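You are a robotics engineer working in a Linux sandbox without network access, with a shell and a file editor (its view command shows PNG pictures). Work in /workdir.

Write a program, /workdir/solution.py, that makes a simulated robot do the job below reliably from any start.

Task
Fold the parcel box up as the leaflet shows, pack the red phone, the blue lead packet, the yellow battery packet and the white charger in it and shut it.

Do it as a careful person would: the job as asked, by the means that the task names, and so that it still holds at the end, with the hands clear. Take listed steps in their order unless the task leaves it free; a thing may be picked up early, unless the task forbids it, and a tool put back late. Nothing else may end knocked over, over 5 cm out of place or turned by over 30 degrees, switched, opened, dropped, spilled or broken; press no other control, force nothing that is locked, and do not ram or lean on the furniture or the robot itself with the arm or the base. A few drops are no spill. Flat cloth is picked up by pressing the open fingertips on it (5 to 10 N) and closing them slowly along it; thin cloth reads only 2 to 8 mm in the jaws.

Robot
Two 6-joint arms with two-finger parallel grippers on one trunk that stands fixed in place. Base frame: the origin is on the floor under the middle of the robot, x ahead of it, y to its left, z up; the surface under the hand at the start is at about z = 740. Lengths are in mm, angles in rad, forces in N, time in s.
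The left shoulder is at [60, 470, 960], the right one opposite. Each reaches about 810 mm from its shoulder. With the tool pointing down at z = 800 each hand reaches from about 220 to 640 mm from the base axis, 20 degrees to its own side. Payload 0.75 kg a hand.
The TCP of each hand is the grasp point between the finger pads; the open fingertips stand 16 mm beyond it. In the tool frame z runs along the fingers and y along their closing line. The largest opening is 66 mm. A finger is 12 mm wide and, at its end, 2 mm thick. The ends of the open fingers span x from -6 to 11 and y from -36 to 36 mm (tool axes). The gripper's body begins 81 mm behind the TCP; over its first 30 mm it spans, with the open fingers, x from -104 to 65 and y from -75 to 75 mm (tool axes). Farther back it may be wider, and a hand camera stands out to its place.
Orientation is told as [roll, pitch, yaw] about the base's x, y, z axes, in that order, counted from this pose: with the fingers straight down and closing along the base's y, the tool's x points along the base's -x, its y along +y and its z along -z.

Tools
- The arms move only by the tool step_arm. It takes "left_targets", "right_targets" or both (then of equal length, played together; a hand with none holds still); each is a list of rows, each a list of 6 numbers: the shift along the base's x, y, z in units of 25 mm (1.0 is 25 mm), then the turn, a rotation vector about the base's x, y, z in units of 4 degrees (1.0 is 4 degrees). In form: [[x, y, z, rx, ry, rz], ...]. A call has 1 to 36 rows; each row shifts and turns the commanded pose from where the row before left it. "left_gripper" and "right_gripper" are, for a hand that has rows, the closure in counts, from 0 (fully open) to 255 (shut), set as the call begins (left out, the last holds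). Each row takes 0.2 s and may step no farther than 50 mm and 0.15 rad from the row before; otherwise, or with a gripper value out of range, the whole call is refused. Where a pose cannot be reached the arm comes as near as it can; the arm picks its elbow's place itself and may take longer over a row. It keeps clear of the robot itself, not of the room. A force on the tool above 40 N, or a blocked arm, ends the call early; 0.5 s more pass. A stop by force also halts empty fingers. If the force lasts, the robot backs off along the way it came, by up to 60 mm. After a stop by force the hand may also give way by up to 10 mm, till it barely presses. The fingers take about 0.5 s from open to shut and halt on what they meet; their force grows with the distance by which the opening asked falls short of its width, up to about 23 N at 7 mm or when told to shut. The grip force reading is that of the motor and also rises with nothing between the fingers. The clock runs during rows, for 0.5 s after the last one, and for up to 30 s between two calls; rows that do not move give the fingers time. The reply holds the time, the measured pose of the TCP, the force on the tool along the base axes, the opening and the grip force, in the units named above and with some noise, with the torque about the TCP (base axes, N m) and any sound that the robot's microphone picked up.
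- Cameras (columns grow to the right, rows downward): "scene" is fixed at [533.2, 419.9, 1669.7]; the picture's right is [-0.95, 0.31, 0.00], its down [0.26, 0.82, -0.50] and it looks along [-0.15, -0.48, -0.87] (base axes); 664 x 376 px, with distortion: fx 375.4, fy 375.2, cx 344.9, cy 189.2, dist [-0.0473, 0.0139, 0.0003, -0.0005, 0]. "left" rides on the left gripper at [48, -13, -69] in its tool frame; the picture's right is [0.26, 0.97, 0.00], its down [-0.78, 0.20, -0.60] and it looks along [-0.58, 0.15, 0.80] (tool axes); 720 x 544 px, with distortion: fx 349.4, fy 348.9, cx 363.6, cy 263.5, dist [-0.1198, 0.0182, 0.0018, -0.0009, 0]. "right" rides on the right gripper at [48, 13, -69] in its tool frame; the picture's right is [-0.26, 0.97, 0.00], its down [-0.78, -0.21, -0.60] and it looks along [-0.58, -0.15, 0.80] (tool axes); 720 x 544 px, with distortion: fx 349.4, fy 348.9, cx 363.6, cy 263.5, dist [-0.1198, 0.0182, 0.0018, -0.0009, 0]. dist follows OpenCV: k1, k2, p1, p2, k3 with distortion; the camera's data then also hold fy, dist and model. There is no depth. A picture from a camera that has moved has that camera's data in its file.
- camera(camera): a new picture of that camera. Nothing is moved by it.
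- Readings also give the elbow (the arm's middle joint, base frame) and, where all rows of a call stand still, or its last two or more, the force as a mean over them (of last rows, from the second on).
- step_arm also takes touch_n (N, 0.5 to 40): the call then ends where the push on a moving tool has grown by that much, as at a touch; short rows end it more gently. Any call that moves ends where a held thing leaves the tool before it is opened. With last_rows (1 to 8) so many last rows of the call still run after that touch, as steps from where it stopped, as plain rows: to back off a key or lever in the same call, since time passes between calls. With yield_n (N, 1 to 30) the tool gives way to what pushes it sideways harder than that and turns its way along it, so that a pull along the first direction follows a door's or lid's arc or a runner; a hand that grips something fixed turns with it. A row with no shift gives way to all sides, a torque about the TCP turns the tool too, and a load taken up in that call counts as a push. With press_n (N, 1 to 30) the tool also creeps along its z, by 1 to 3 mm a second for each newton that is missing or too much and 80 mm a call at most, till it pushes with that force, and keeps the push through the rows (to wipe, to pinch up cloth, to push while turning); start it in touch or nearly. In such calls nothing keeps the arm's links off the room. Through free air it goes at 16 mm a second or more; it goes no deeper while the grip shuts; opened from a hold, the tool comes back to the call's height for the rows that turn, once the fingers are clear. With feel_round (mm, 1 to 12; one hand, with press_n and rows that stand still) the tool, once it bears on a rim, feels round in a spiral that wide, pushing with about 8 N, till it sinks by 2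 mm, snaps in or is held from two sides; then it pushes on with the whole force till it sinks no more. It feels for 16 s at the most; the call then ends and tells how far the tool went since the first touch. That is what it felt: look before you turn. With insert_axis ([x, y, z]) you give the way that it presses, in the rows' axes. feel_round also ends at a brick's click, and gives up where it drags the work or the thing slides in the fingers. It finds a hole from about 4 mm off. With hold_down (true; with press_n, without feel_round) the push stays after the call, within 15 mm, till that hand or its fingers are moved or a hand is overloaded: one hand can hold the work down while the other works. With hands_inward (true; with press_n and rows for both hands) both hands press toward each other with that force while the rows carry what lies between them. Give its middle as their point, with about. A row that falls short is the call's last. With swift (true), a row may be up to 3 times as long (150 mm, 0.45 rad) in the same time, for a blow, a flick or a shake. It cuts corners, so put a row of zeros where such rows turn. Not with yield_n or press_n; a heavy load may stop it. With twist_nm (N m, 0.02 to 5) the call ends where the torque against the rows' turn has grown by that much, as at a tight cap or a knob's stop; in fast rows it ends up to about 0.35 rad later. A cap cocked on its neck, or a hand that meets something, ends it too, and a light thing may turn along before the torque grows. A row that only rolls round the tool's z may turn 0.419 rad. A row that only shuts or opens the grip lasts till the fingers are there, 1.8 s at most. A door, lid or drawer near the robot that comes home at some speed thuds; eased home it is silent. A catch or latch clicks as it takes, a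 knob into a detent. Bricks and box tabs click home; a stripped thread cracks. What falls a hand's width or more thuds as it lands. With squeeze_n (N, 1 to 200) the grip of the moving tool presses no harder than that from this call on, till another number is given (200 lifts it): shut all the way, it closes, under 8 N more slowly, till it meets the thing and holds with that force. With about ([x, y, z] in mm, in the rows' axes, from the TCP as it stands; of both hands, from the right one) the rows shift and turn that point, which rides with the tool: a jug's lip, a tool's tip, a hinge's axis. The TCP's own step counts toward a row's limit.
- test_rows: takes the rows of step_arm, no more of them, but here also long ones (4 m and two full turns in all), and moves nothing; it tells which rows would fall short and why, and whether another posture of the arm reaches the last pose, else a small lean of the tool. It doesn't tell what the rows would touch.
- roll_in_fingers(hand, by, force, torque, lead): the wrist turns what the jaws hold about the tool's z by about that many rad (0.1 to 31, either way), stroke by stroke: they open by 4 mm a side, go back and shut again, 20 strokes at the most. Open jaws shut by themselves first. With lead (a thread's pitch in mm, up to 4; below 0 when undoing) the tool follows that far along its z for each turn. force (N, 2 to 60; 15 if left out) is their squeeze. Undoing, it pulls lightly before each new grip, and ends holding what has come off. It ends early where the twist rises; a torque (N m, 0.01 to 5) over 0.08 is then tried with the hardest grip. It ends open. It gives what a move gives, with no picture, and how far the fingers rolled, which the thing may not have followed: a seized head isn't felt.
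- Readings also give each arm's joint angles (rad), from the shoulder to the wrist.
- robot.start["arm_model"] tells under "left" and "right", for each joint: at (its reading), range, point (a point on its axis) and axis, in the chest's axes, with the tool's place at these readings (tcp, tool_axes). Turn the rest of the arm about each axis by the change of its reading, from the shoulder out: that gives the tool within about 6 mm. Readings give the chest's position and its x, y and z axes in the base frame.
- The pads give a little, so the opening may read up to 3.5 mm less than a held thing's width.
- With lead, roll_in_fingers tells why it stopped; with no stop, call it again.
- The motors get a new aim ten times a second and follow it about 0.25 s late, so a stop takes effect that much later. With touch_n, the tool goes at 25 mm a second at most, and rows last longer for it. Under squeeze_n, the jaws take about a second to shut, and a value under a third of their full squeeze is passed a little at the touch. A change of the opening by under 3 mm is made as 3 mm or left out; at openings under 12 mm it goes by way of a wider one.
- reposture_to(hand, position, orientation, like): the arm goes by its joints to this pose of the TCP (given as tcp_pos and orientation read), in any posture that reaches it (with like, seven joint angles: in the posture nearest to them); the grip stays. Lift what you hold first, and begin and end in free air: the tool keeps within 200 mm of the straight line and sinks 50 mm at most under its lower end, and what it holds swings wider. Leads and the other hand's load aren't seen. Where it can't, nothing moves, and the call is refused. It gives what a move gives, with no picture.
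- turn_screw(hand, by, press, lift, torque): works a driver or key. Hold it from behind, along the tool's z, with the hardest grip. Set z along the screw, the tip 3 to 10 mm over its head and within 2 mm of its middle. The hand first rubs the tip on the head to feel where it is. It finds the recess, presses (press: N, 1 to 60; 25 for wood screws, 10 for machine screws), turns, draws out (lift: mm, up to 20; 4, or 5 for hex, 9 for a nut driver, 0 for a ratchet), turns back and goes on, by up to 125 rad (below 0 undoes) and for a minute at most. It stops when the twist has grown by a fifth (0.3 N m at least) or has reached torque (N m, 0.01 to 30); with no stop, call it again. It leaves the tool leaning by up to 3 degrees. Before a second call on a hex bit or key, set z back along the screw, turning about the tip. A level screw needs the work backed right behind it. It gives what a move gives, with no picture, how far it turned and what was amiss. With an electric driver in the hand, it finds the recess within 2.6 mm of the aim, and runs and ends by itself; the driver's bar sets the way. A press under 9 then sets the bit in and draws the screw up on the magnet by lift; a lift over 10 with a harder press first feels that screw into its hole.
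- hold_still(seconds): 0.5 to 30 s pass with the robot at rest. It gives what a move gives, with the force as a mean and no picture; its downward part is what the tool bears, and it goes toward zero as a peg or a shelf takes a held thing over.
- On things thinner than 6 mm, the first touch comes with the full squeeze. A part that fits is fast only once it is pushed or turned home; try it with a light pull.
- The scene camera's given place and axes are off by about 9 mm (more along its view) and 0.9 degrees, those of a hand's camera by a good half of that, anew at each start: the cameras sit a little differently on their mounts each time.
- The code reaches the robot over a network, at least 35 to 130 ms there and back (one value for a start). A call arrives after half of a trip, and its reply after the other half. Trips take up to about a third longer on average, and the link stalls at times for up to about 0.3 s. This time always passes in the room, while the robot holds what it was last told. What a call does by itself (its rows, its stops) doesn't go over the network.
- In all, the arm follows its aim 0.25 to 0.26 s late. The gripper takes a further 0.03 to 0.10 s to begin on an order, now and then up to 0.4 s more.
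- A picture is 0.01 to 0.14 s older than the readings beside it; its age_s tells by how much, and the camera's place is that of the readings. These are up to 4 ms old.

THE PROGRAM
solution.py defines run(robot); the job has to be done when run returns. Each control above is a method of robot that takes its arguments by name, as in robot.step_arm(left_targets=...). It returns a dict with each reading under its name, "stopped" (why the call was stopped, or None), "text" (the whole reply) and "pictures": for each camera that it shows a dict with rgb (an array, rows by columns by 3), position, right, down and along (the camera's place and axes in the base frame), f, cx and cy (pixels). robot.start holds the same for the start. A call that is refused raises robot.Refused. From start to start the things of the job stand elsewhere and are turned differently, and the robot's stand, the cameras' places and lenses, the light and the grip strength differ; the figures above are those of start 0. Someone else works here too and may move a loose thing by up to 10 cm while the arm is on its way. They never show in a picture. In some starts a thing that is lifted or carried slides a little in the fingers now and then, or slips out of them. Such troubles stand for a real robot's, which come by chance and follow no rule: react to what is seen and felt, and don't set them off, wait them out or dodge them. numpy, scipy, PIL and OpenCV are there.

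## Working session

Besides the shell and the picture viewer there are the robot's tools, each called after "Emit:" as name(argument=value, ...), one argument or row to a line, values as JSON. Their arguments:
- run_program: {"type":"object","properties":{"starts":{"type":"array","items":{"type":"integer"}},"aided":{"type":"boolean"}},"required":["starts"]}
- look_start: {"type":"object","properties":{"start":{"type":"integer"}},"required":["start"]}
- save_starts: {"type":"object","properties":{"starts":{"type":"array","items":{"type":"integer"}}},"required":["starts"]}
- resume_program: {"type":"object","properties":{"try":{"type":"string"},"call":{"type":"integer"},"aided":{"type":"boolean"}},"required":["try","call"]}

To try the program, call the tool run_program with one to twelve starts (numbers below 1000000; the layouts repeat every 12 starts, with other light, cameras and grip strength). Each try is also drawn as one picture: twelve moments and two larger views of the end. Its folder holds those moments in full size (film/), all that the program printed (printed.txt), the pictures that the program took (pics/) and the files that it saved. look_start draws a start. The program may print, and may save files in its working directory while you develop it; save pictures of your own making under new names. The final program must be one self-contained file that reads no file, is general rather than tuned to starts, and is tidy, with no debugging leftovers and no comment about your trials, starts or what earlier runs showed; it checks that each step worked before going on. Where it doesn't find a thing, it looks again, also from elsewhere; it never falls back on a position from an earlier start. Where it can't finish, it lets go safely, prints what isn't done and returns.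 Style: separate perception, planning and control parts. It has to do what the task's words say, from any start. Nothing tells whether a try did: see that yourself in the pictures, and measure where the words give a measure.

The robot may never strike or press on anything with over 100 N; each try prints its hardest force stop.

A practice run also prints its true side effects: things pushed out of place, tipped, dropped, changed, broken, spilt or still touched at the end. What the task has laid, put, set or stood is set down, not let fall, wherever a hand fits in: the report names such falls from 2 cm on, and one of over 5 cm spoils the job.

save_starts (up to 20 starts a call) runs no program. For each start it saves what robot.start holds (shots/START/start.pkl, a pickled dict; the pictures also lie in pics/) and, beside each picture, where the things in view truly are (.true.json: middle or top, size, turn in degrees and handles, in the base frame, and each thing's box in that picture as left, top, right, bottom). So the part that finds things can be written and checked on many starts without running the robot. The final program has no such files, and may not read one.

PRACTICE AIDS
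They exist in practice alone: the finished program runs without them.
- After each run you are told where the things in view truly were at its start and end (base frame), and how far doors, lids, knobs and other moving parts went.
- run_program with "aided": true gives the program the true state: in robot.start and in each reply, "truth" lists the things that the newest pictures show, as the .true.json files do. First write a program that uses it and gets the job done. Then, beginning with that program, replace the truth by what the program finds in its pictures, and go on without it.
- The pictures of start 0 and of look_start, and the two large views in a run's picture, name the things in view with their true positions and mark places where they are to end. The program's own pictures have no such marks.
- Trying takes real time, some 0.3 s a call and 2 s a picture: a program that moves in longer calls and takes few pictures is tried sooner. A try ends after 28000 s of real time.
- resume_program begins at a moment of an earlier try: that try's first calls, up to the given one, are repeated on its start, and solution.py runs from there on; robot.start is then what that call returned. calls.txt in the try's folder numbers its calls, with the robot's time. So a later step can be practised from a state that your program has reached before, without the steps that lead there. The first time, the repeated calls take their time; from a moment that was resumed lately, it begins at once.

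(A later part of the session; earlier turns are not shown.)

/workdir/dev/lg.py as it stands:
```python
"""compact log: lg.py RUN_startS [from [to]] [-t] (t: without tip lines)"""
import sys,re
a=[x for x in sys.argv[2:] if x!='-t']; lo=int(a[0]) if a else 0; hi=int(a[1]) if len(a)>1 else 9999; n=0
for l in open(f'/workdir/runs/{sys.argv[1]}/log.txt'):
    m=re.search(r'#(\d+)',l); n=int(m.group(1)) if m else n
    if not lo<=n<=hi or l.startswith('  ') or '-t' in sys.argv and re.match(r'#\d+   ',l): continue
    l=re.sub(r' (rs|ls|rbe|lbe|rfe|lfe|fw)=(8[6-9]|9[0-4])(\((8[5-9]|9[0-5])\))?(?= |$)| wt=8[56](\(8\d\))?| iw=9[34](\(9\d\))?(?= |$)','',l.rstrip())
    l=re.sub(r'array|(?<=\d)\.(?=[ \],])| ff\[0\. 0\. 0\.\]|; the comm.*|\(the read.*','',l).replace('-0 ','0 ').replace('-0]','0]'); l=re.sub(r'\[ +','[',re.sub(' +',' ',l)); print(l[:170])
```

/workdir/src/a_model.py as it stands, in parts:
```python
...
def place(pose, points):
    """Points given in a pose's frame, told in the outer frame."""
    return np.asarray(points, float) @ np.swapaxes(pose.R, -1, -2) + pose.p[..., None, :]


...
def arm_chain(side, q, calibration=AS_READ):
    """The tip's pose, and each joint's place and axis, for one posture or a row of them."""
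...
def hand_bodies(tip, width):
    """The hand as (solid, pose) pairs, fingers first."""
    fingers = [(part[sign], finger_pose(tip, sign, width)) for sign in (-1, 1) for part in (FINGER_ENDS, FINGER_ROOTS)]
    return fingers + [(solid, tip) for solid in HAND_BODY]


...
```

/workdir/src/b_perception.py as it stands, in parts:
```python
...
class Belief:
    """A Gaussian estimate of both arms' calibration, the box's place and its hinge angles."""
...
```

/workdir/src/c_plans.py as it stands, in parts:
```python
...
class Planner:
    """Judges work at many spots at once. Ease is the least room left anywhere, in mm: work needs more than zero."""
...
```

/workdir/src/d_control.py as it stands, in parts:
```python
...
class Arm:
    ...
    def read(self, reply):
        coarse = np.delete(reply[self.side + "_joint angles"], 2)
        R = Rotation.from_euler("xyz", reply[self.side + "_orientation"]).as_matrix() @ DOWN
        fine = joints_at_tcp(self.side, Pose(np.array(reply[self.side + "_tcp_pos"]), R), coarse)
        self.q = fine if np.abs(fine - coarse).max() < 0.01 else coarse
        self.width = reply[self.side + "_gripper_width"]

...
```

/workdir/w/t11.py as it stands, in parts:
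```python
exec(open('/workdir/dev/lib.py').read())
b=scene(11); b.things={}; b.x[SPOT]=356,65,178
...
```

```bash
cd /workdir; python dev/lg.py 063_start8 447 596
```

```text
#447 look r ok d[4 0 0] iw=97(93) flap=17 rw=99(104) lw=101
== 14 crease the tuck flap #447 t1325
#447 hold [('left', 'lid', 8, 164, 90, 33, 0)] [439 108 173]
#449 look r ok d[5 1 0] iw=97(93) flap=17 rw=99(104) lw=101
#450 r [-2 342 10] e[1 -1 -1] F[6 4 5] w24 g0
#451 r [-3 270 41] e[0 0 -1] F[6 7 1] ff[0 -2 0] w24 g1
#452 r [-2 320 115] e[1 0 -1] F[-4 -3 -4] w24 g0
#453 look r ok d[5 0 0] iw=97(93) flap=61 rw=99(104) lw=101
== 15 shut the lid #453 t1353
#454 l [5 122 83] e[0 0 1] F[-9 7 -4] w66 g0
#457 look l BAD d[4 0 0] wt=82(85) lid=4(0) flap=61 rw=99(104) lw=101
#459 look l ok d[4 0 0] wt=82(85) iw=97(93)
#461 l [61 117 10] e[1 -1 -1] F[1 -1 2] w66 g0
#462 l [61 116 2] e[1 -2 -1] F[4 -5 24] ff[0 0 -14] w65 g0
#462 hold [('left', 'back wall', 60, 115, 90, 0, 0)] [440 108 173]
#464 l [59 117 92] e[-1 -1 -1] F[0 -1 -5] w66 g0
#465 look l BAD d[-14 0 3] wt=82(85) lid=6(1) flap=61 rw=99 lw=101
#467 look l ok d[5 0 0] wt=82(84) iw=97(93)
#467 drag [('left', 'back wall', 60, 115, 90, 0, 0)] [440 108 173] [392 80 173] got [411 80 170]
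#470 look r BAD d[5 0 0] lid=6(2) flap=61 rw=99 lw=101
#472 look r ok d[5 0 1] wt=82(85) lid=6(3) flap=61 rw=99 lw=101
#474 r [-3 306 39] e[0 1 0] F[5 5 4] w44 g0
#475 r [-3 303 39] e[0 -1 0] F[5 4 3] w2 g22
#476 r [-2 216 183] e[1 0 -1] F[5 7 -1] w2 g22
#477 r [-3 199 259] e[0 1 -1] F[7 14 -6] w66 g0
#478 look r ok d[4 1 0] wt=82(85) bw=6 lid=7 flap=52 rw=99 lw=101
#480 look l ok d[5 -1 0] wt=82 iw=97(93) flap=52 lw=101
#481 l [0 -86 37] e[0 -1 -1] F[6 -2 4] w30 g0
#483 look r ok d[5 0 0] wt=82(85) iw=97(93) lid=7 flap=52 lw=101
#484 r [-3 258 50] e[1 -1 0] F[6 3 4] w66 g0
#486 r [-4 28 206] e[-1 -2 -2] F[6 10 -2] w66 g0
#487 r [-2 248 212] e[1 0 -1] F[-7 -5 -2] w66 g0
#488 look r ok d[4 0 0] wt=82(84) iw=98(93) lid=9 flap=53 lw=101
#490 look r ok d[3 0 0] wt=82(84) iw=98(93) lid=9 flap=53 lw=101
#491 r [-3 239 72] e[0 1 0] F[1 2 -6] w66 g0
#492 r [-1 148 113] e[2 0 -2] F[5 7 3] w66 g0
#493 r [-5 64 58] e[-2 1 1] F[4 9 6] w66 g0
#494 l [1 -165 107] e[1 1 -2] F[-3 0 -5] w30 g0
#495 look l ok d[5 -1 0] wt=82 bw=90 lid=58 flap=53(54?) rw=99 lw=101
#497 look l ok d[5 -1 0] wt=82 iw=98(92) bw=90 lid=58 rw=99 lw=101
#499 look l ok d[5 -1 0] wt=82 iw=98(92) bw=90 lid=58 rw=99 lw=101
#501 look l ok d[5 -2 0] wt=82 iw=98(92) bw=90 lid=58 rw=99 lw=101
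#503 look l ok d[5 -2 0] wt=82 bw=90 lid=58 flap=53 rw=99 lw=101
#504 l [-2 -52 127] e[1 1 0] F[-1 1 4] w66 g0
#505 l [-3 -52 120] e[0 0 2] F[-9 7 -1] w60 g0
#506 l [-3 -49 117] e[0 -1 3] F[-10 5 0] w55 g0
#507 l [-4 -47 110] e[-1 -2 2] F[-8 4 0] w49 g0
#508 l [-4 -45 105] e[-1 -2 3] F[-7 2 0] w41 g0
#509 l [-4 -49 91] e[-1 -3 0] F[1 -1 3] w41 g1
#510 l [-4 -50 86] e[-1 -1 3] F[0 -1 6] w41 g1
#511 l [-6 -50 85] e[-3 2 12] F[9 -7 16] w41 g2
#512 ! stopped in row 3 (left hand): the held thing left the tool
#513 l [-6 -51 91] e[-3 11 15] F[6 -1 14] w42 g4
#514 l [-6 -64 89] e[-3 10 16] F[-9 9 8] w66 g0
#515 ! stopped in row 8 (left hand): the force on the tool passed its limit at 40 N 
#515 l [-10 -62 89] e[-7 14 35] F[-1 1 6] ff[0 0 -8] w66 g0
#515 TROUBLE stopped in row 8 (left hand): the force on the tool passed its limit at 40 N
#516 l [-4 -76 175] e[2 -1 -3] F[0 1 -5] w66 g0
#517 r [-1 132 112] e[1 2 -5] F[-5 -7 -4] w66 g0
#518 look l BAD d[2 -3 0] wt=82 iw=98(92) bw=50(90?) lid=45(58?) flap=62(55) rw=99 lw=101(103)
#520 look l ok d[5 -1 0] wt=82 bw=50 lid=45 flap=62(56) rw=99 lw=101
#523 look l ok d[5 -1 0] wt=82 iw=98(92) bw=50 lid=45 flap=62(56) rw=99 lw=101
#524 l [0 -85 38] e[0 0 -1] F[6 -2 3] w30 g0
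#526 look r ok d[5 1 0] wt=82 iw=98(92) bw=50 lid=45 rw=99 lw=101
#527 r [-2 145 78] e[1 0 0] F[5 7 3] w66 g0
#528 r [-9 56 81] e[-6 -7 23] F[4 11 15] w64 g0
#529 l [0 -165 109] e[0 1 0] F[-7 1 -5] w30 g0
#530 look l ok d[4 -1 -1] wt=81 iw=98(92) bw=90 lid=49 flap=61(56?) rw=98 lw=101
#532 look l ok d[5 -2 -1] wt=81 bw=90 lid=49 flap=61(56?) rw=98 lw=101
#534 look l ok d[5 -2 0] wt=81 bw=90 lid=49 flap=61(56?) rw=98 lw=101
#536 look l ok d[5 -2 0] wt=81 bw=90 lid=49 flap=61(56?) rw=98 lw=101
#538 look l ok d[4 -2 0] wt=81 bw=90 lid=49 flap=61(65) rw=98 lw=101
#540 look l ok d[4 -3 0] wt=81 bw=90 lid=49 flap=61(64) rw=98 lw=101
#541 l [-3 -41 141] e[0 -1 -4] F[2 -1 2] w66 g0
#542 l [-2 -47 128] e[1 -1 1] F[-10 8 0] w59 g0
#543 l [-3 -49 115] e[0 -1 1] F[-9 6 -1] w55 g0
#544 l [-4 -47 108] e[-1 -2 1] F[-9 3 -1] w49 g0
#545 l [-4 -46 103] e[-1 -4 1] F[-8 2 0] w41 g0
#546 l [-4 -50 89] e[-1 -3 -2] F[0 -1 3] w40 g1
#547 l [-4 -50 87] e[-1 -1 5] F[-2 -1 10] w41 g2
#548 l [-6 -49 87] e[-3 4 13] F[11 -7 16] w41 g4
#549 l [-6 -51 93] e[-3 11 16] F[7 0 13] w41 g3
#550 l [-3 -73 74] e[0 1 1] F[-8 5 -2] w66 g0
#551 l [-4 -74 59] e[-1 3 4] F[-5 2 20] ff[0 0 -8] w66 g0
#552 r [-4 164 148] e[-1 0 -1] F[-6 -8 -2] w66 g0
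#553 l [-2 -76 164] e[1 0 0] F[0 0 -5] w66 g0
#555 look l ok d[4 -1 0] wt=81 iw=98(91) lid=56 flap=31(87) rw=98 rfe=90(96) lw=100
#558 look l ok d[5 -1 0] wt=81 iw=98(91) flap=32(87) rfe=90(96)
#559 l [0 -85 38] e[0 0 0] F[6 -2 4] w30 g0
#561 look r BAD d[5 0 0] wt=81 iw=98(91) bw=55(80) lid=63(58) flap=32(87) rw=98 rfe=90(96) lw=100
#563 look r BAD d[11 -1 2] wt=81 iw=98(91) bw=52(80) lid=55(58) flap=32(87) rfe=90(96) lw=100
#565 look r BAD d[12 -1 2] wt=81 iw=98(91) lid=56 flap=32(87) rw=98 rfe=90(96)
#567 look r BAD d[12 -1 2] wt=81 iw=98(91) lid=55 flap=32(87) rw=98 rfe=90(96)
#567 TROUBLE the box can't be made out
#568 l [1 -163 80] e[1 1 0] F[-8 0 -5] w66 g0
#569 look l ok d[5 -1 0] wt=81 iw=98(91) lid=55(59) flap=32(87) rw=98 rfe=90(96)
#572 look l ok d[5 -1 0] wt=81 iw=98(91) lid=55(59) flap=32(88) rw=98 rfe=90(96)
#573 l [0 -85 39] e[0 0 0] F[6 -2 3] w30 g0
#575 look r ok d[5 1 0] wt=81 iw=98(91) bw=52(48) lid=55(58) rfe=90(96) lw=100
#576 r [-3 134 76] e[0 1 0] F[3 7 3] w66 g0
#578 r [-20 59 89] e[-17 -4 31] F[0 0 -4] w66 g0
#578 TROUBLE the right arm is held up
#579 l [1 -161 81] e[2 2 0] F[-1 0 -5] w66 g0
#580 r [-14 127 144] e[-1 0 -1] F[-5 -8 -4] w66 g0
#581 look l ok d[5 0 -1] wt=80 iw=99(91) bw=52 lid=55 flap=32(89) rw=99(103) rfe=90(96) lw=101
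#584 look l ok d[5 0 -1] wt=80 iw=99(91) bw=52 lid=55 flap=32(89) rw=99(103) rfe=90(96) lw=101
#585 l [0 -85 38] e[0 0 -1] F[7 -1 3] w30 g0
#587 look r ok d[5 0 0] wt=80 iw=99(91) bw=52 lid=55 rw=99(103) rfe=90(96) lw=101
#588 r [-3 131 78] e[0 1 0] F[4 6 3] w66 g0
#590 r [-15 56 88] e[-11 -7 31] F[1 1 -3] w66 g0
#590 TROUBLE the right arm is held up
#591 l [-1 -164 79] e[1 0 -2] F[2 2 -5] w66 g0
#592 r [-10 123 145] e[0 -1 0] F[-5 -8 -4] w66 g0
#593 look l ok d[5 -1 -1] wt=80 iw=99(91) bw=52 lid=55 flap=32(90) rw=99(104) rfe=90(96) lw=101
FAILED Traceback (most recent call last):
prog.Trouble: could not shut the lid

== end #593 t1850
```

```bash
cd /workdir; python dev/lg.py 063_start1 381 440; echo; python dev/lg.py 063_start3 255 268; echo; python dev/lg.py 063_start11 18 26;  python dev/lg.py 063_start11 238 250
```

```text
#381 look r ok d[-7 4 1] wt=82 iw=97(93) flap=17(12) rw=99(107)
== 13 fold in the left wing #381 t1232
#382 l [-9 124 83] e[1 1 1] F[-8 6 -3] w66 g0
#385 look l ok d[-7 3 1] lid=4 flap=17(13) rw=99(107)
#386 l [-59 119 11] e[1 1 0] F[-3 3 3] w66 g0
#387 l [-59 119 2] e[1 1 0] F[-3 2 19] ff[0 0 -14] w66 g0
#387 hold [('left', 'back wall', -60, 115, 90, 0, 0)] [429 200 175]
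#390 l [-54 117 93] e[1 1 0] F[2 -2 -4] w66 g0
#391 look l ok d[-8 2 1] wt=82 lid=6 flap=17 rw=99(105)
#391 drag [('left', 'back wall', -60, 115, 90, 0, 0)] [429 201 175] [356 215 175] got [389 223 164]
#393 look l ok d[-7 2 1] wt=82 iw=97(93) lid=6 flap=17 rw=99(105)
#394 l [63 118 11] e[3 0 0] F[-1 0 2] w66 g0
#395 l [62 118 3] e[2 -1 0] F[3 -2 20] ff[0 0 -14] w66 g0
#395 hold [('left', 'back wall', 60, 115, 90, 0, 0)] [390 223 164]
#397 l [60 120 92] e[0 2 0] F[2 -2 -5] w66 g0
#398 look l BAD d[19 -13 -5] wt=82 iw=97(93) lid=6(3?) flap=17 rw=99(105)
#400 look l ok d[-5 3 0] wt=82 iw=97(93) rw=99(103)
#400 drag [('left', 'back wall', 60, 115, 90, 0, 0)] [389 223 164] [476 155 164] got [452 171 169]
#402 look l ok d[-5 3 0] wt=82 iw=97(93) lid=6 flap=17 rw=99
#403 l [61 119 10] e[1 1 0] F[-1 1 2] w66 g0
#404 l [61 119 3] e[1 1 1] F[2 -1 21] ff[0 0 -14] w66 g0
#404 hold [('left', 'back wall', 60, 115, 90, 0, 0)] [452 171 169]
#407 l [72 121 92] e[0 1 0] F[1 -2 -4] w66 g0
#408 look l ok d[-5 3 0] wt=82 iw=97(93) lid=6 flap=17 rw=99
#408 drag [('left', 'back wall', 60, 115, 90, 0, 0)] [452 171 169] [428 170 169] got [436 168 167]
#410 look l ok d[-5 3 0] wt=82 iw=97(93) lid=6 flap=17 rw=99
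#411 l [8 169 17] e[0 0 -1] F[2 -1 3] w66 g0
#412 l [6 171 9] e[-2 0 1] F[6 -5 4] w66 g0
#413 l [5 171 7] e[-3 0 0] F[-9 6 18] ff[0 0 -19] w66 g0
#413 hold [('left', 'lid', 8, 164, 90, 33, 0)] [436 168 167]
#415 look r ok d[-6 4 0] wt=82 iw=97(93) flap=17 rw=99
#416 r [-120 248 9] e[0 1 0] F[-3 -3 3] w66 g0
#417 r [-119 247 0] e[1 0 -1] F[-5 -4 24] ff[0 0 -20] w66 g0
#418 r [-119 249 2] e[-3 1 0] F[-6 2 5] ff[4 0 -22] w49 g8
#419 ! ['right row 8 (row 8: the arm would meet the other arm; short by 4.0 mm and 0.07 rad)']
#420 ! ['right row 1 (row 1: the arm would meet the other arm; short by 4.0 mm and 0.07 rad)']
#421 ! ['right row 1 (row 1: the arm would meet the other arm; short by 4.0 mm and 0.07 rad)']
#422 ! ['right row 1 (row 1: the arm would meet the other arm; short by 4.0 mm and 0.07 rad)']
#423 ! ['right row 1 (row 1: the arm would meet the other arm; short by 4.0 mm and 0.07 rad)']
#424 ! ['right row 1 (row 1: the arm would meet the other arm; short by 4.0 mm and 0.07 rad)']
#425 ! ['right row 1 (row 1: the arm would meet the other arm; short by 4.0 mm and 0.07 rad)']
#426 ! ['right row 1 (row 1: the arm would meet the other arm; short by 4.0 mm and 0.07 rad)']
#427 r [-111 250 14] e[-2 1 -3] F[1 1 -3] ff[3 0 -18] w39 g0
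#427 TROUBLE the right arm is held up
#428 ! ['left row 1 (row 1: the arm would meet the other arm; short by 13.0 mm and 0.017 rad)']
#429 ! ['left row 1 (row 1: the arm would meet the other arm; short by 5.0 mm and 0.0 rad)']
#430 ! ['left row 1 (row 1: the arm would meet the other arm; short by 9.0 mm and 0.017 rad)']
#431 ! ['left row 1 (row 1: the arm would meet the other arm; short by 17.0 mm and 0.035 rad)']
#432 ! ['left row 1 (row 1: the arm would meet the other arm; short by 17.0 mm and 0.035 rad)']
#433 ! ['left row 1 (row 1: the arm would meet the other arm; short by 23.0 mm and 0.035 rad)']
#434 l [4 125 80] e[-2 2 -2] F[-9 6 -4] w66 g0
#435 r [-71 250 91] e[0 0 -1] F[-4 -10 -3] w66 g0
#436 look l ok d[-6 2 0] wt=82 iw=97(93) lid=4 flap=17 rw=99 lw=7
#439 look l ok d[-6 2 0] wt=82 iw=97(93) lid=4 flap=17 rw=99 lw=7
#440 l [9 169 15] e[1 -1 -1] F[5 -3 3] w66 g0

#255 look l ok d[1 3 0]
#256 l [0 9 10] e[0 -1 -1] F[7 -5 4] w66 g0
#257 l [0 10 3] e[0 0 0] F[-4 6 18] ff[0 0 -19] w66 g0
#257 hold [('left', 'base', 0, 8, 90, 33, 180)] [437 -19 179]
#259 look r ok d[3 4 0] iw=95
#260 r [-2 314 8] e[1 0 -2] F[0 0 2] w66 g0
#261 r [-2 314 2] e[1 1 0] F[-1 1 27] ff[0 0 -20] w66 g0
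#262 r [-2 309 2] e[1 0 0] F[13 9 27] ff[0 -4 -22] w56 g16
#263 ! stopped in row 12 (left hand): the force on the tool passed its limit at 40 N 
#263 r [-2 310 16] e[1 7 -1] F[-1 -2 4] ff[0 -3 -18] w44 g17
#263 TROUBLE stopped in row 12 (left hand): the force on the tool passed its limit at 40 N
#264 l [1 -40 74] e[1 -1 -5] F[-8 7 -4] w66 g0
#265 r [-2 261 89] e[1 0 -2] F[0 1 -4] w66 g0
#266 look l ok d[2 4 1] iw=95 flap=15(-1)
#267 look l ok d[2 4 1] iw=95 flap=15(-1)

#18 l [-18 -60 7] e[0 1 0] F[-13 11 20] ff[0 0 -19] w66 g0
#18 hold [('left', 'base', -18, -68.0, 90.0, 33, 0)] [429 -115 178]
#20 look r ok d[-2 1 0]
#21 r [129 49 10] e[0 0 0] F[-1 -2 2] w66 g0
#22 r [129 50 1] e[0 1 -1] F[-1 0 22] ff[0 0 -20] w66 g0
#23 r [126 50 1] e[0 1 -1] F[12 8 26] ff[-4 0 -22] w59 g18
#24 ! stopped in row 9 (left hand): the force on the tool passed its limit at 40 N 
#24 r [125 50 13] e[6 1 -5] F[-4 -5 4] ff[-3 0 -18] w45 g0
#24 TROUBLE stopped in row 9 (left hand): the force on the tool passed its limit at 40 N
#25 l [-17 -110 78] e[1 0 -6] F[-10 8 -3] w66 g0
#26 r [87 51 93] e[0 2 -1] F[2 1 -5] w66 g0
#238 look l ok d[-1 0 0] wt=81(86) iw=98(93)
#239 l [1 8 12] e[1 -1 0] F[7 -6 4] w66 g0
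#240 l [-1 9 3] e[-1 0 0] F[-3 4 19] ff[0 0 -19] w66 g0
#240 hold [('left', 'base', 0, 8, 90, 33, 180)] [420 -15 178]
#242 look r ok d[0 3 0] wt=81(86) iw=98(93)
#243 r [0 314 8] e[3 0 -1] F[5 3 3] w66 g0
#244 r [-1 313 2] e[2 0 0] F[6 1 24] ff[0 0 -20] w66 g0
#245 ! stopped in row 5 (right hand): the force on the tool passed its limit at 40 N 
#245 r [-2 311 3] e[1 2 1] F[0 3 6] ff[0 -4 -22] w65 g0
#245 TROUBLE stopped in row 5 (right hand): the force on the tool passed its limit at 40 N
#246 l [2 -38 75] e[3 0 -5] F[-7 7 -4] w66 g0
#247 r [-1 313 88] e[2 -1 -4] F[1 1 -5] w66 g0
#248 look l ok d[-2 1 0] wt=81(86) iw=98(93)
#249 look l ok d[-1 1 0] wt=81(86) iw=98(93)
```

```bash
cd /workdir; for r in 063_start1 063_start3 063_start9 063_start11 058_start2 058_start4 058_start5 058_start6 058_start7 058_start10; do echo $r $(awk '/^== 15/{p=1} p' runs/$r/log.txt | grep -c "look l") $(python dev/lg.py $r | awk '/^== 15/{p=1} p' | grep " l \[.* w4[0-2] " | grep -o "e\[.*g[0-9]*" | sed 's/F\[[-0-9]* [-0-9]* /F/; s/ w4.//' | tr '\n' ';'); done; python dev/lg.py 063_start8 313 330
```

```text
063_start1 13 e[-2 -2 5] F3] g1;e[-2 -2 0] F2] g2;e[-2 -2 1] F4] g2;
063_start3 10 e[-1 -3 1] F-2] g0;e[-2 -3 0] F4] g0;
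063_start9 7 e[-2 -3 2] F0] g1;e[-2 -3 0] F4] g1;e[-2 0 2] F3] g0;e[0 2 1] F1] g1;
063_start11 6 e[-1 -2 0] F-1] g1;e[-1 -1 -1] F3] g0;e[-1 -1 0] F4] g0;e[-1 0 1] F3] g0;e[1 1 2] F2] g0;
058_start2 9 e[-1 -2 0] F0] g1;e[-1 -2 -2] F4] g0;e[-1 -2 -2] F3] g2;e[-2 -1 0] F4] g1;e[0 2 1] F1] g1;
058_start4 7 e[-2 -2 4] F2] g1;e[-2 -4 -1] F3] g1;e[-2 -2 0] F4] g1;e[-2 -1 1] F4] g0;e[0 2 1] F2] g1;
058_start5 4 e[0 -3 0] F-1] g1;e[-1 -3 0] F3] g0;e[0 -1 -1] F2] g0;e[-1 0 0] F2] g0;e[0 1 1] F3] g0;
058_start6 6 e[-1 -2 1] F0] g1;e[-1 -2 0] F4] g0;
058_start7 8 e[-1 -2 1] F-2] g1;e[-1 -3 0] F4] g1;e[-1 -2 0] F4] g2;e[-2 0 1] F2] g0;e[1 2 2] F2] g1;
058_start10 4 e[0 -2 0] F0] g1;e[0 -3 -1] F4] g1;e[0 -2 -1] F4] g0;e[0 -2 0] F2] g0;e[1 1 1] F2] g1;
#313 l [-1 -37 79] e[-1 1 0] F[-8 6 -4] w66 g0
#315 find_on_table ('red phone', True, ([610, 356, 60]), None, ([599.0, 361.0, 748.0], -120.0, 0))
#316 l [-155 -384 39] e[1 -1 -1] F[10 -1 1] w66 g0
#317 l [-159 -380 6] e[1 0 0] F[9 -2 3] w66 g0
#318 l [-161 -380 7] e[-1 1 1] F[5 -1 3] w48 g22
#319 ! stopped in row 7 (left hand): the held thing left the tool
#319 l [-161 -379 68] e[0 2 -13] F[2 0 0] w0 g16
#319 TROUBLE stopped in row 7 (left hand): the held thing left the tool
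#320 l [-149 -386 153] e[1 -1 -4] F[1 1 -6] w66 g0
#321 look l ok d[5 -2 0] bw=42 lid=16 flap=18
#323 look l BAD d[5 -2 0] wt=82(86) iw=97(93) bw=42 lid=16 flap=18
#323 find_in_box ('red phone', False, None, None, ([603.0, 358.0, 748.0], -120.0, 0))
#323 find_on_table ('red phone', True, ([605, 358, 58]), None, ([603.0, 358.0, 748.0], -120.0, 0))
#325 find_on_table ('red phone', True, ([615, 352, 60]), None, ([603.0, 358.0, 748.0], -120.0, 0))
#326 l [-165 -380 39] e[0 0 -1] F[10 -2 2] w66 g0
#327 l [-168 -378 5] e[1 0 -1] F[9 -2 3] w66 g0
#328 l [-170 -377 5] e[-1 1 -1] F[9 -1 1] w48 g22
#329 l [-167 -376 79] e[2 2 -3] F[1 0 -5] w48 g22
```

```bash
cd /workdir; cat > w/f1.py <<'EOF'
import re,sys,numpy as np
# largest force readings by call, over runs
for r in sys.argv[1:]:
    out=[]
    marks=[(int(m[2]),m[1]) for m in re.finditer(r'^== (\d+) .*#(\d+)',open(f'/workdir/runs/{r}/log.txt').read(),re.M)]
    for l in open(f'/workdir/runs/{r}/texts.txt'):
        m=re.match(r'#(\d+) step_arm',l)
        if not m: continue
        n=int(m[1]); t=[k for a,k in marks if a<n][-1]
        for h in ('left','right'):
            f=[np.array(eval(x)) for x in re.findall(h+r'_(?:ft_force|mean force): (\[[^\]]*\])',l)]
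            f=max(f,key=np.linalg.norm)
            if np.linalg.norm(f)>33: out.append(f'{t}#{n}{h[0]}{"*" if h+"_targets" in l.split("|")[0] else ""}{f.round().astype(int).tolist()}'.replace(' ',''))
    print(r,' '.join(out))
EOF
python w/f1.py 063_start{0,1,3,8,9,11}; grep "^#24 " runs/063_start11/texts.txt | cut -c1-1500
```

```text
063_start0 
063_start1 
063_start3 
063_start8 1#92l*[-18,12,26] 7#237l*[-12,17,26] 12#405r*[-13,-11,30]
063_start9 7#176l*[-14,18,25] 12#339r*[-16,-12,31]
063_start11 10#245r*[-15,-10,32] 10#260r*[-14,-12,32] 12#378r*[-14,-11,32]
#24 step_arm {'right_targets': ([22.0, 6.0, 17.0, 4.0, 32.0, 1.0], 28)} | time: 75.3 | left_tcp_pos: [459.6, -43.3, 772.0] | left_orientation: [0.0, -0.653, -1.602] | left_ft_force: [1.2, -0.4, 1.3] | left_wrist_torque: [0.07, -0.04, -0.02] | left_gripper_width: 66.0 | left_grasp_force: 0.0 | left_joint angles: [0.771, 1.052, 0.0, 0.951, 0.684, 0.787, -1.239] | left_elbow: [268.0, 268.2, 1057.0] | right_tcp_pos: [310.4, -156.6, 770.8] | right_orientation: [0.47, -0.009, 1.44] | right_ft_force: [4.0, 4.4, 3.8] | right_wrist_torque: [-0.04, 0.05, 0.01] | right_gripper_width: 45.0 | right_grasp_force: 0.0 | right_joint angles: [0.724, 0.682, 0.0, 1.646, 0.387, 1.159, -0.937] | right_elbow: [235.9, -314.1, 1155.1] | right joints allow a turn about the tool's z of: [4.014, -2.094] | chest position: [-0.0, 0.1, 959.8] | chest axes: [[1.0, 0.0, 0.0002], [0.0, 1.0, 0.0], [-0.0002, 0.0, 1.0]] | stops so far: 1, the hardest at 40 N | stopped in row 9 (left hand): the force on the tool passed its limit at 40 N (the readings are from after the stop); the commanded pose is now the measured one
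```

```bash
cd /workdir; cat > w/f2.py <<'EOF'
exec(open('/workdir/dev/lib.py').read())
pl=Planner(Belief())
def gaps(l):
    q={h:np.delete(eval(re.search(h+r'_joint angles: (\[[^\]]*\])',l)[1]),2) for h in SIDES}
    w={h:float(re.search(h+r'_gripper_width: ([\d.]+)',l)[1]) for h in SIDES}
    ch={h:arm_chain(h,q[h]) for h in SIDES}; out=[]
    for h in SIDES:
        pl_=ch[h][1]; pts=place(ch[OTHER[h]][0],HAND_POINTS)
        for a,b in ((pl_[4],pl_[2]),(pl_[4],pl_[5])):
            s=np.clip((pts-a)@(b-a)/((b-a)@(b-a)),0,1); out.append(np.linalg.norm(pts-a-s[:,None]*(b-a),axis=1).min()-36)
    return gap(*(hand_bodies(ch[h][0],w[h]) for h in SIDES)),out
for r in sys.argv[1:]:
    rows=[]
    for l in open(f'/workdir/runs/{r}/texts.txt'):
        m=re.match(r'#(\d+) step_arm',l)
        if not m: continue
        g,o=gaps(l); meet='would meet' in l
        if g<3 or min(o[0],o[2])<22 or meet: rows.append(f"#{m[1]}{'!'*meet} h{g:.0f} {np.round(o).astype(int).tolist()}".replace(', ',','))
    print(r,'; '.join(rows))
EOF
python w/f2.py 063_start{0,1,3,8,9,11}
```

```text
063_start0 #141 h-2 [93,40,85,46]; #142 h-6 [92,36,80,44]; #143 h-7 [92,35,79,44]; #144 h-10 [92,32,75,43]; #145 h-14 [87,28,73,38]; #146 h-14 [87,29,74,39]; #147 h-7 [90,33,78,42]; #148 h-7 [90,34,79,43]; #149 h-9 [91,32,75,42]; #150 h-8 [91,33,76,42]; #151 h-8 [91,33,77,42]; #152 h-8 [91,33,77,42]; #153 h-7 [91,34,78,43]; #154 h-5 [90,34,79,42]
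063_start1 #367 h-1 [111,48,19,1]; #374 h-1 [98,29,43,4]; #375 h-1 [99,29,42,4]; #376 h-2 [99,28,41,3]; #377 h-2 [99,28,41,3]; #378 h-2 [99,28,40,3]; #379 h-2 [98,28,40,2]; #419! h-0 [112,35,21,-2]; #420! h0 [112,35,21,-2]; #421! h0 [112,35,21,-2]; #422! h0 [112,35,21,-2]; #423! h0 [112,35,21,-2]; #424! h0 [112,35,21,-2]; #425! h-0 [112,34,21,-3]; #426! h-0 [112,34,21,-3]; #427 h-0 [111,34,22,-1]; #428! h-1 [111,33,21,-2]; #429! h-1 [111,33,21,-2]; #430! h-1 [111,33,21,-1]; #431! h-1 [112,34,22,0]; #432! h-1 [111,34,21,0]; #433! h-1 [111,34,21,0]; #446 h1 [101,29,37,-2]; #447 h1 [105,30,33,-3]; #448 h1 [105,30,33,-2]; #449 h2 [106,31,33,-2]; #450 h2 [104,31,35,-1]; #451 h2 [103,30,36,-1]; #452 h2 [103,30,36,-1]; #453 h2 [105,30,34,-2]; #454 h2 [105,30,34,-2]; #455 h3 [106,31,35,-1]; #456 h3 [105,31,35,0]; #457 h2 [103,30,37,-1]
063_start3 
063_start8 
063_start9 #31 h0 [86,40,81,42]; #32 h-2 [87,38,79,42]; #33 h-3 [87,38,79,42]; #34 h-4 [88,38,78,42]; #35 h-3 [89,38,79,43]; #36 h-4 [89,38,79,43]; #37 h-4 [88,38,79,43]; #38 h-7 [88,37,79,43]; #39 h-4 [87,38,80,42]
063_start11 
```

```bash
cd /workdir; cat > w/f3.py <<'EOF'
import re,sys,numpy as np
def val(l,k): return np.array(eval(re.search(k+r': (\[[^\]]*\])',l)[1]))
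for r in sys.argv[1:]:
    L=[l for l in open(f'/workdir/runs/{r}/texts.txt') if ' step_arm ' in l[:16]]
    for a,b,c in zip(L,L[1:],L[2:]):
        if "'squeeze_n': 18" in b.split('|')[0]:
            act='left' if 'left_targets' in b.split('|')[0] else 'right'; h='right' if act=='left' else 'left'
            print(r,b.split()[0],h[0],'holder F',*(val(x,h+'_ft_force').round().astype(int) for x in (a,b,c)),'d',(val(c,h+'_tcp_pos')-val(a,h+'_tcp_pos')).round(1),'actor F',*(val(x,act+'_ft_force').round().astype(int) for x in (a,b,c)),'STOP'*('passed its limit' in b+c))
EOF
python w/f3.py 063_start{1,3,9,11} | tr -s ' '
```

```text
063_start1 #37 l holder F [ 4 -4 17] [ 3 -5 19] [ 3 -2 21] d [0.5 0.6 0.1] actor F [ 2 1 22] [-9 -7 24] [-13 -10 23] 
063_start1 #72 l holder F [ 5 -8 17] [-1 0 20] [-2 3 23] d [-3.4 0.1 0.1] actor F [-5 -4 21] [12 2 10] [16 4 6] 
063_start1 #183 r holder F [ 1 4 20] [ 1 2 20] [ 1 0 22] d [ 0.2 -0.6 0.1] actor F [ 6 -9 20] [-5 13 24] [-8 18 24] 
063_start1 #254 l holder F [ 7 -8 18] [ 6 -7 18] [ 4 -3 20] d [ 0.3 1.1 -0.4] actor F [ 0 0 26] [-8 -7 26] [-12 -15 24] 
063_start1 #366 l holder F [ 9 -8 18] [ 8 -8 18] [ 7 -5 18] d [ 0. 0.6 -0.4] actor F [ 0 -2 21] [-11 -8 23] [-15 -10 22] 
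063_start1 #418 l holder F [ 8 -7 17] [ 1 -1 24] [ 1 -2 22] d [-3.6 -0.5 -0.1] actor F [ 6 2 24] [ 6 -4 5] [11 6 7] 
063_start3 #37 l holder F [ 4 -6 20] [ 4 -4 20] [ 2 -2 22] d [ 0.6 0.4 -0.2] actor F [ 3 2 19] [-9 -6 24] [-15 -9 25] 
063_start3 #73 l holder F [ 4 -6 19] [ 3 -2 23] [ 0 1 24] d [-3. -0.8 0.2] actor F [-5 -1 24] [17 6 10] [15 3 6] 
063_start3 #197 r holder F [ 3 3 22] [ 3 3 22] [ 1 2 23] d [ 0.1 -0.2 -0.1] actor F [ 3 -3 20] [-3 7 22] [-9 14 22] 
063_start3 #262 l holder F [ 5 -8 18] [ 5 -6 19] [-5 6 6] d [0.2 0.4 0.5] actor F [ 1 -1 27] [-13 -9 27] [1 2 4] STOP
063_start3 #279 l holder F [ 9 -8 18] [ 8 -8 20] [ 6 -5 21] d [ 0.1 0.2 -0.1] actor F [ 0 -2 26] [-11 -8 26] [-10 -12 22] 
063_start3 #384 l holder F [ 8 -8 21] [ 7 -8 21] [ 6 -5 21] d [ 0.6 0.5 -0.2] actor F [ 2 2 20] [-12 -8 26] [-17 -7 24] 
063_start3 #411 l holder F [ 7 -9 19] [ 4 -3 24] [ 3 -5 22] d [-4.1 -1.1 -0.1] actor F [-9 -6 23] [14 4 8] [11 5 8] 
063_start3 #418 l holder F [ 3 -6 20] [-1 -1 25] [ 0 -1 24] d [-3.7 -1.6 0.3] actor F [ 1 2 25] [12 3 6] [18 6 5] 
063_start9 #23 l holder F [ 5 -4 21] [ 5 -3 21] [-1 1 20] d [ 0.5 0.5 -0.1] actor F [ 3 1 25] [-10 -7 25] [-15 -12 23] 
063_start9 #61 l holder F [ 5 -6 17] [ 1 -2 22] [ 1 0 24] d [-2.7 -0.2 0. ] actor F [-1 0 24] [11 2 19] [12 -1 6] 
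063_start9 #175 r holder F [ 2 2 20] [ 2 1 21] [ 1 -1 23] d [ 0.2 -0.3 -0.2] actor F [ 1 -1 22] [-9 13 26] [-12 17 26] 
063_start9 #240 l holder F [ 7 -8 19] [ 6 -8 19] [ 6 -6 22] d [ 0.3 0.3 -0.1] actor F [-1 -1 22] [-9 -8 27] [ -9 -13 23] 
063_start9 #339 l holder F [ 8 -9 18] [ 7 -9 19] [ 6 -7 20] d [ 0.1 0.4 -0.2] actor F [-3 -6 31] [-16 -12 31] [-14 -6 24] 
063_start9 #369 l holder F [ 10 -11 18] [ 6 -7 22] [ 5 -5 23] d [-4.1 -0.3 -0.1] actor F [-5 -4 27] [ 7 -1 9] [18 5 5] 
063_start11 #23 l holder F [ 7 -8 19] [ 7 -7 19] [1 0 1] d [0.3 0.3 1.1] actor F [ 1 0 22] [-13 -8 26] [4 4 4] STOP
063_start11 #64 l holder F [ 7 -9 18] [ 4 -6 22] [ 2 -3 22] d [-2.1 0.2 0.1] actor F [-1 0 26] [ 4 0 10] [13 4 7] 
063_start11 #183 r holder F [ 3 4 19] [ 2 2 21] [ 0 1 22] d [ 0.2 -0.3 -0.1] actor F [ 6 -5 18] [-2 8 23] [-11 16 22] 
063_start11 #245 l holder F [ 3 -4 18] [-2 4 6] [ 7 -7 -4] d [-1.3 48.7 71.9] actor F [-6 0 24] [ 0 -4 6] [3 1 2] STOP
063_start11 #260 l holder F [ 6 -8 18] [ 6 -6 20] [ 4 -2 22] d [-0.1 0.6 0.1] actor F [-4 -4 31] [-14 -12 32] [-12 -14 24] 
063_start11 #378 l holder F [ 4 -6 18] [ 5 -8 18] [ 3 -5 20] d [ 0.2 0.8 -0.1] actor F [-6 -6 28] [-14 -11 32] [-13 -6 18] 
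063_start11 #407 l holder F [ 4 -6 19] [ 4 -5 23] [ 3 -4 24] d [-5.9 -1.6 -0.3] actor F [ 5 3 25] [ 5 -2 5] [17 7 5] 
```

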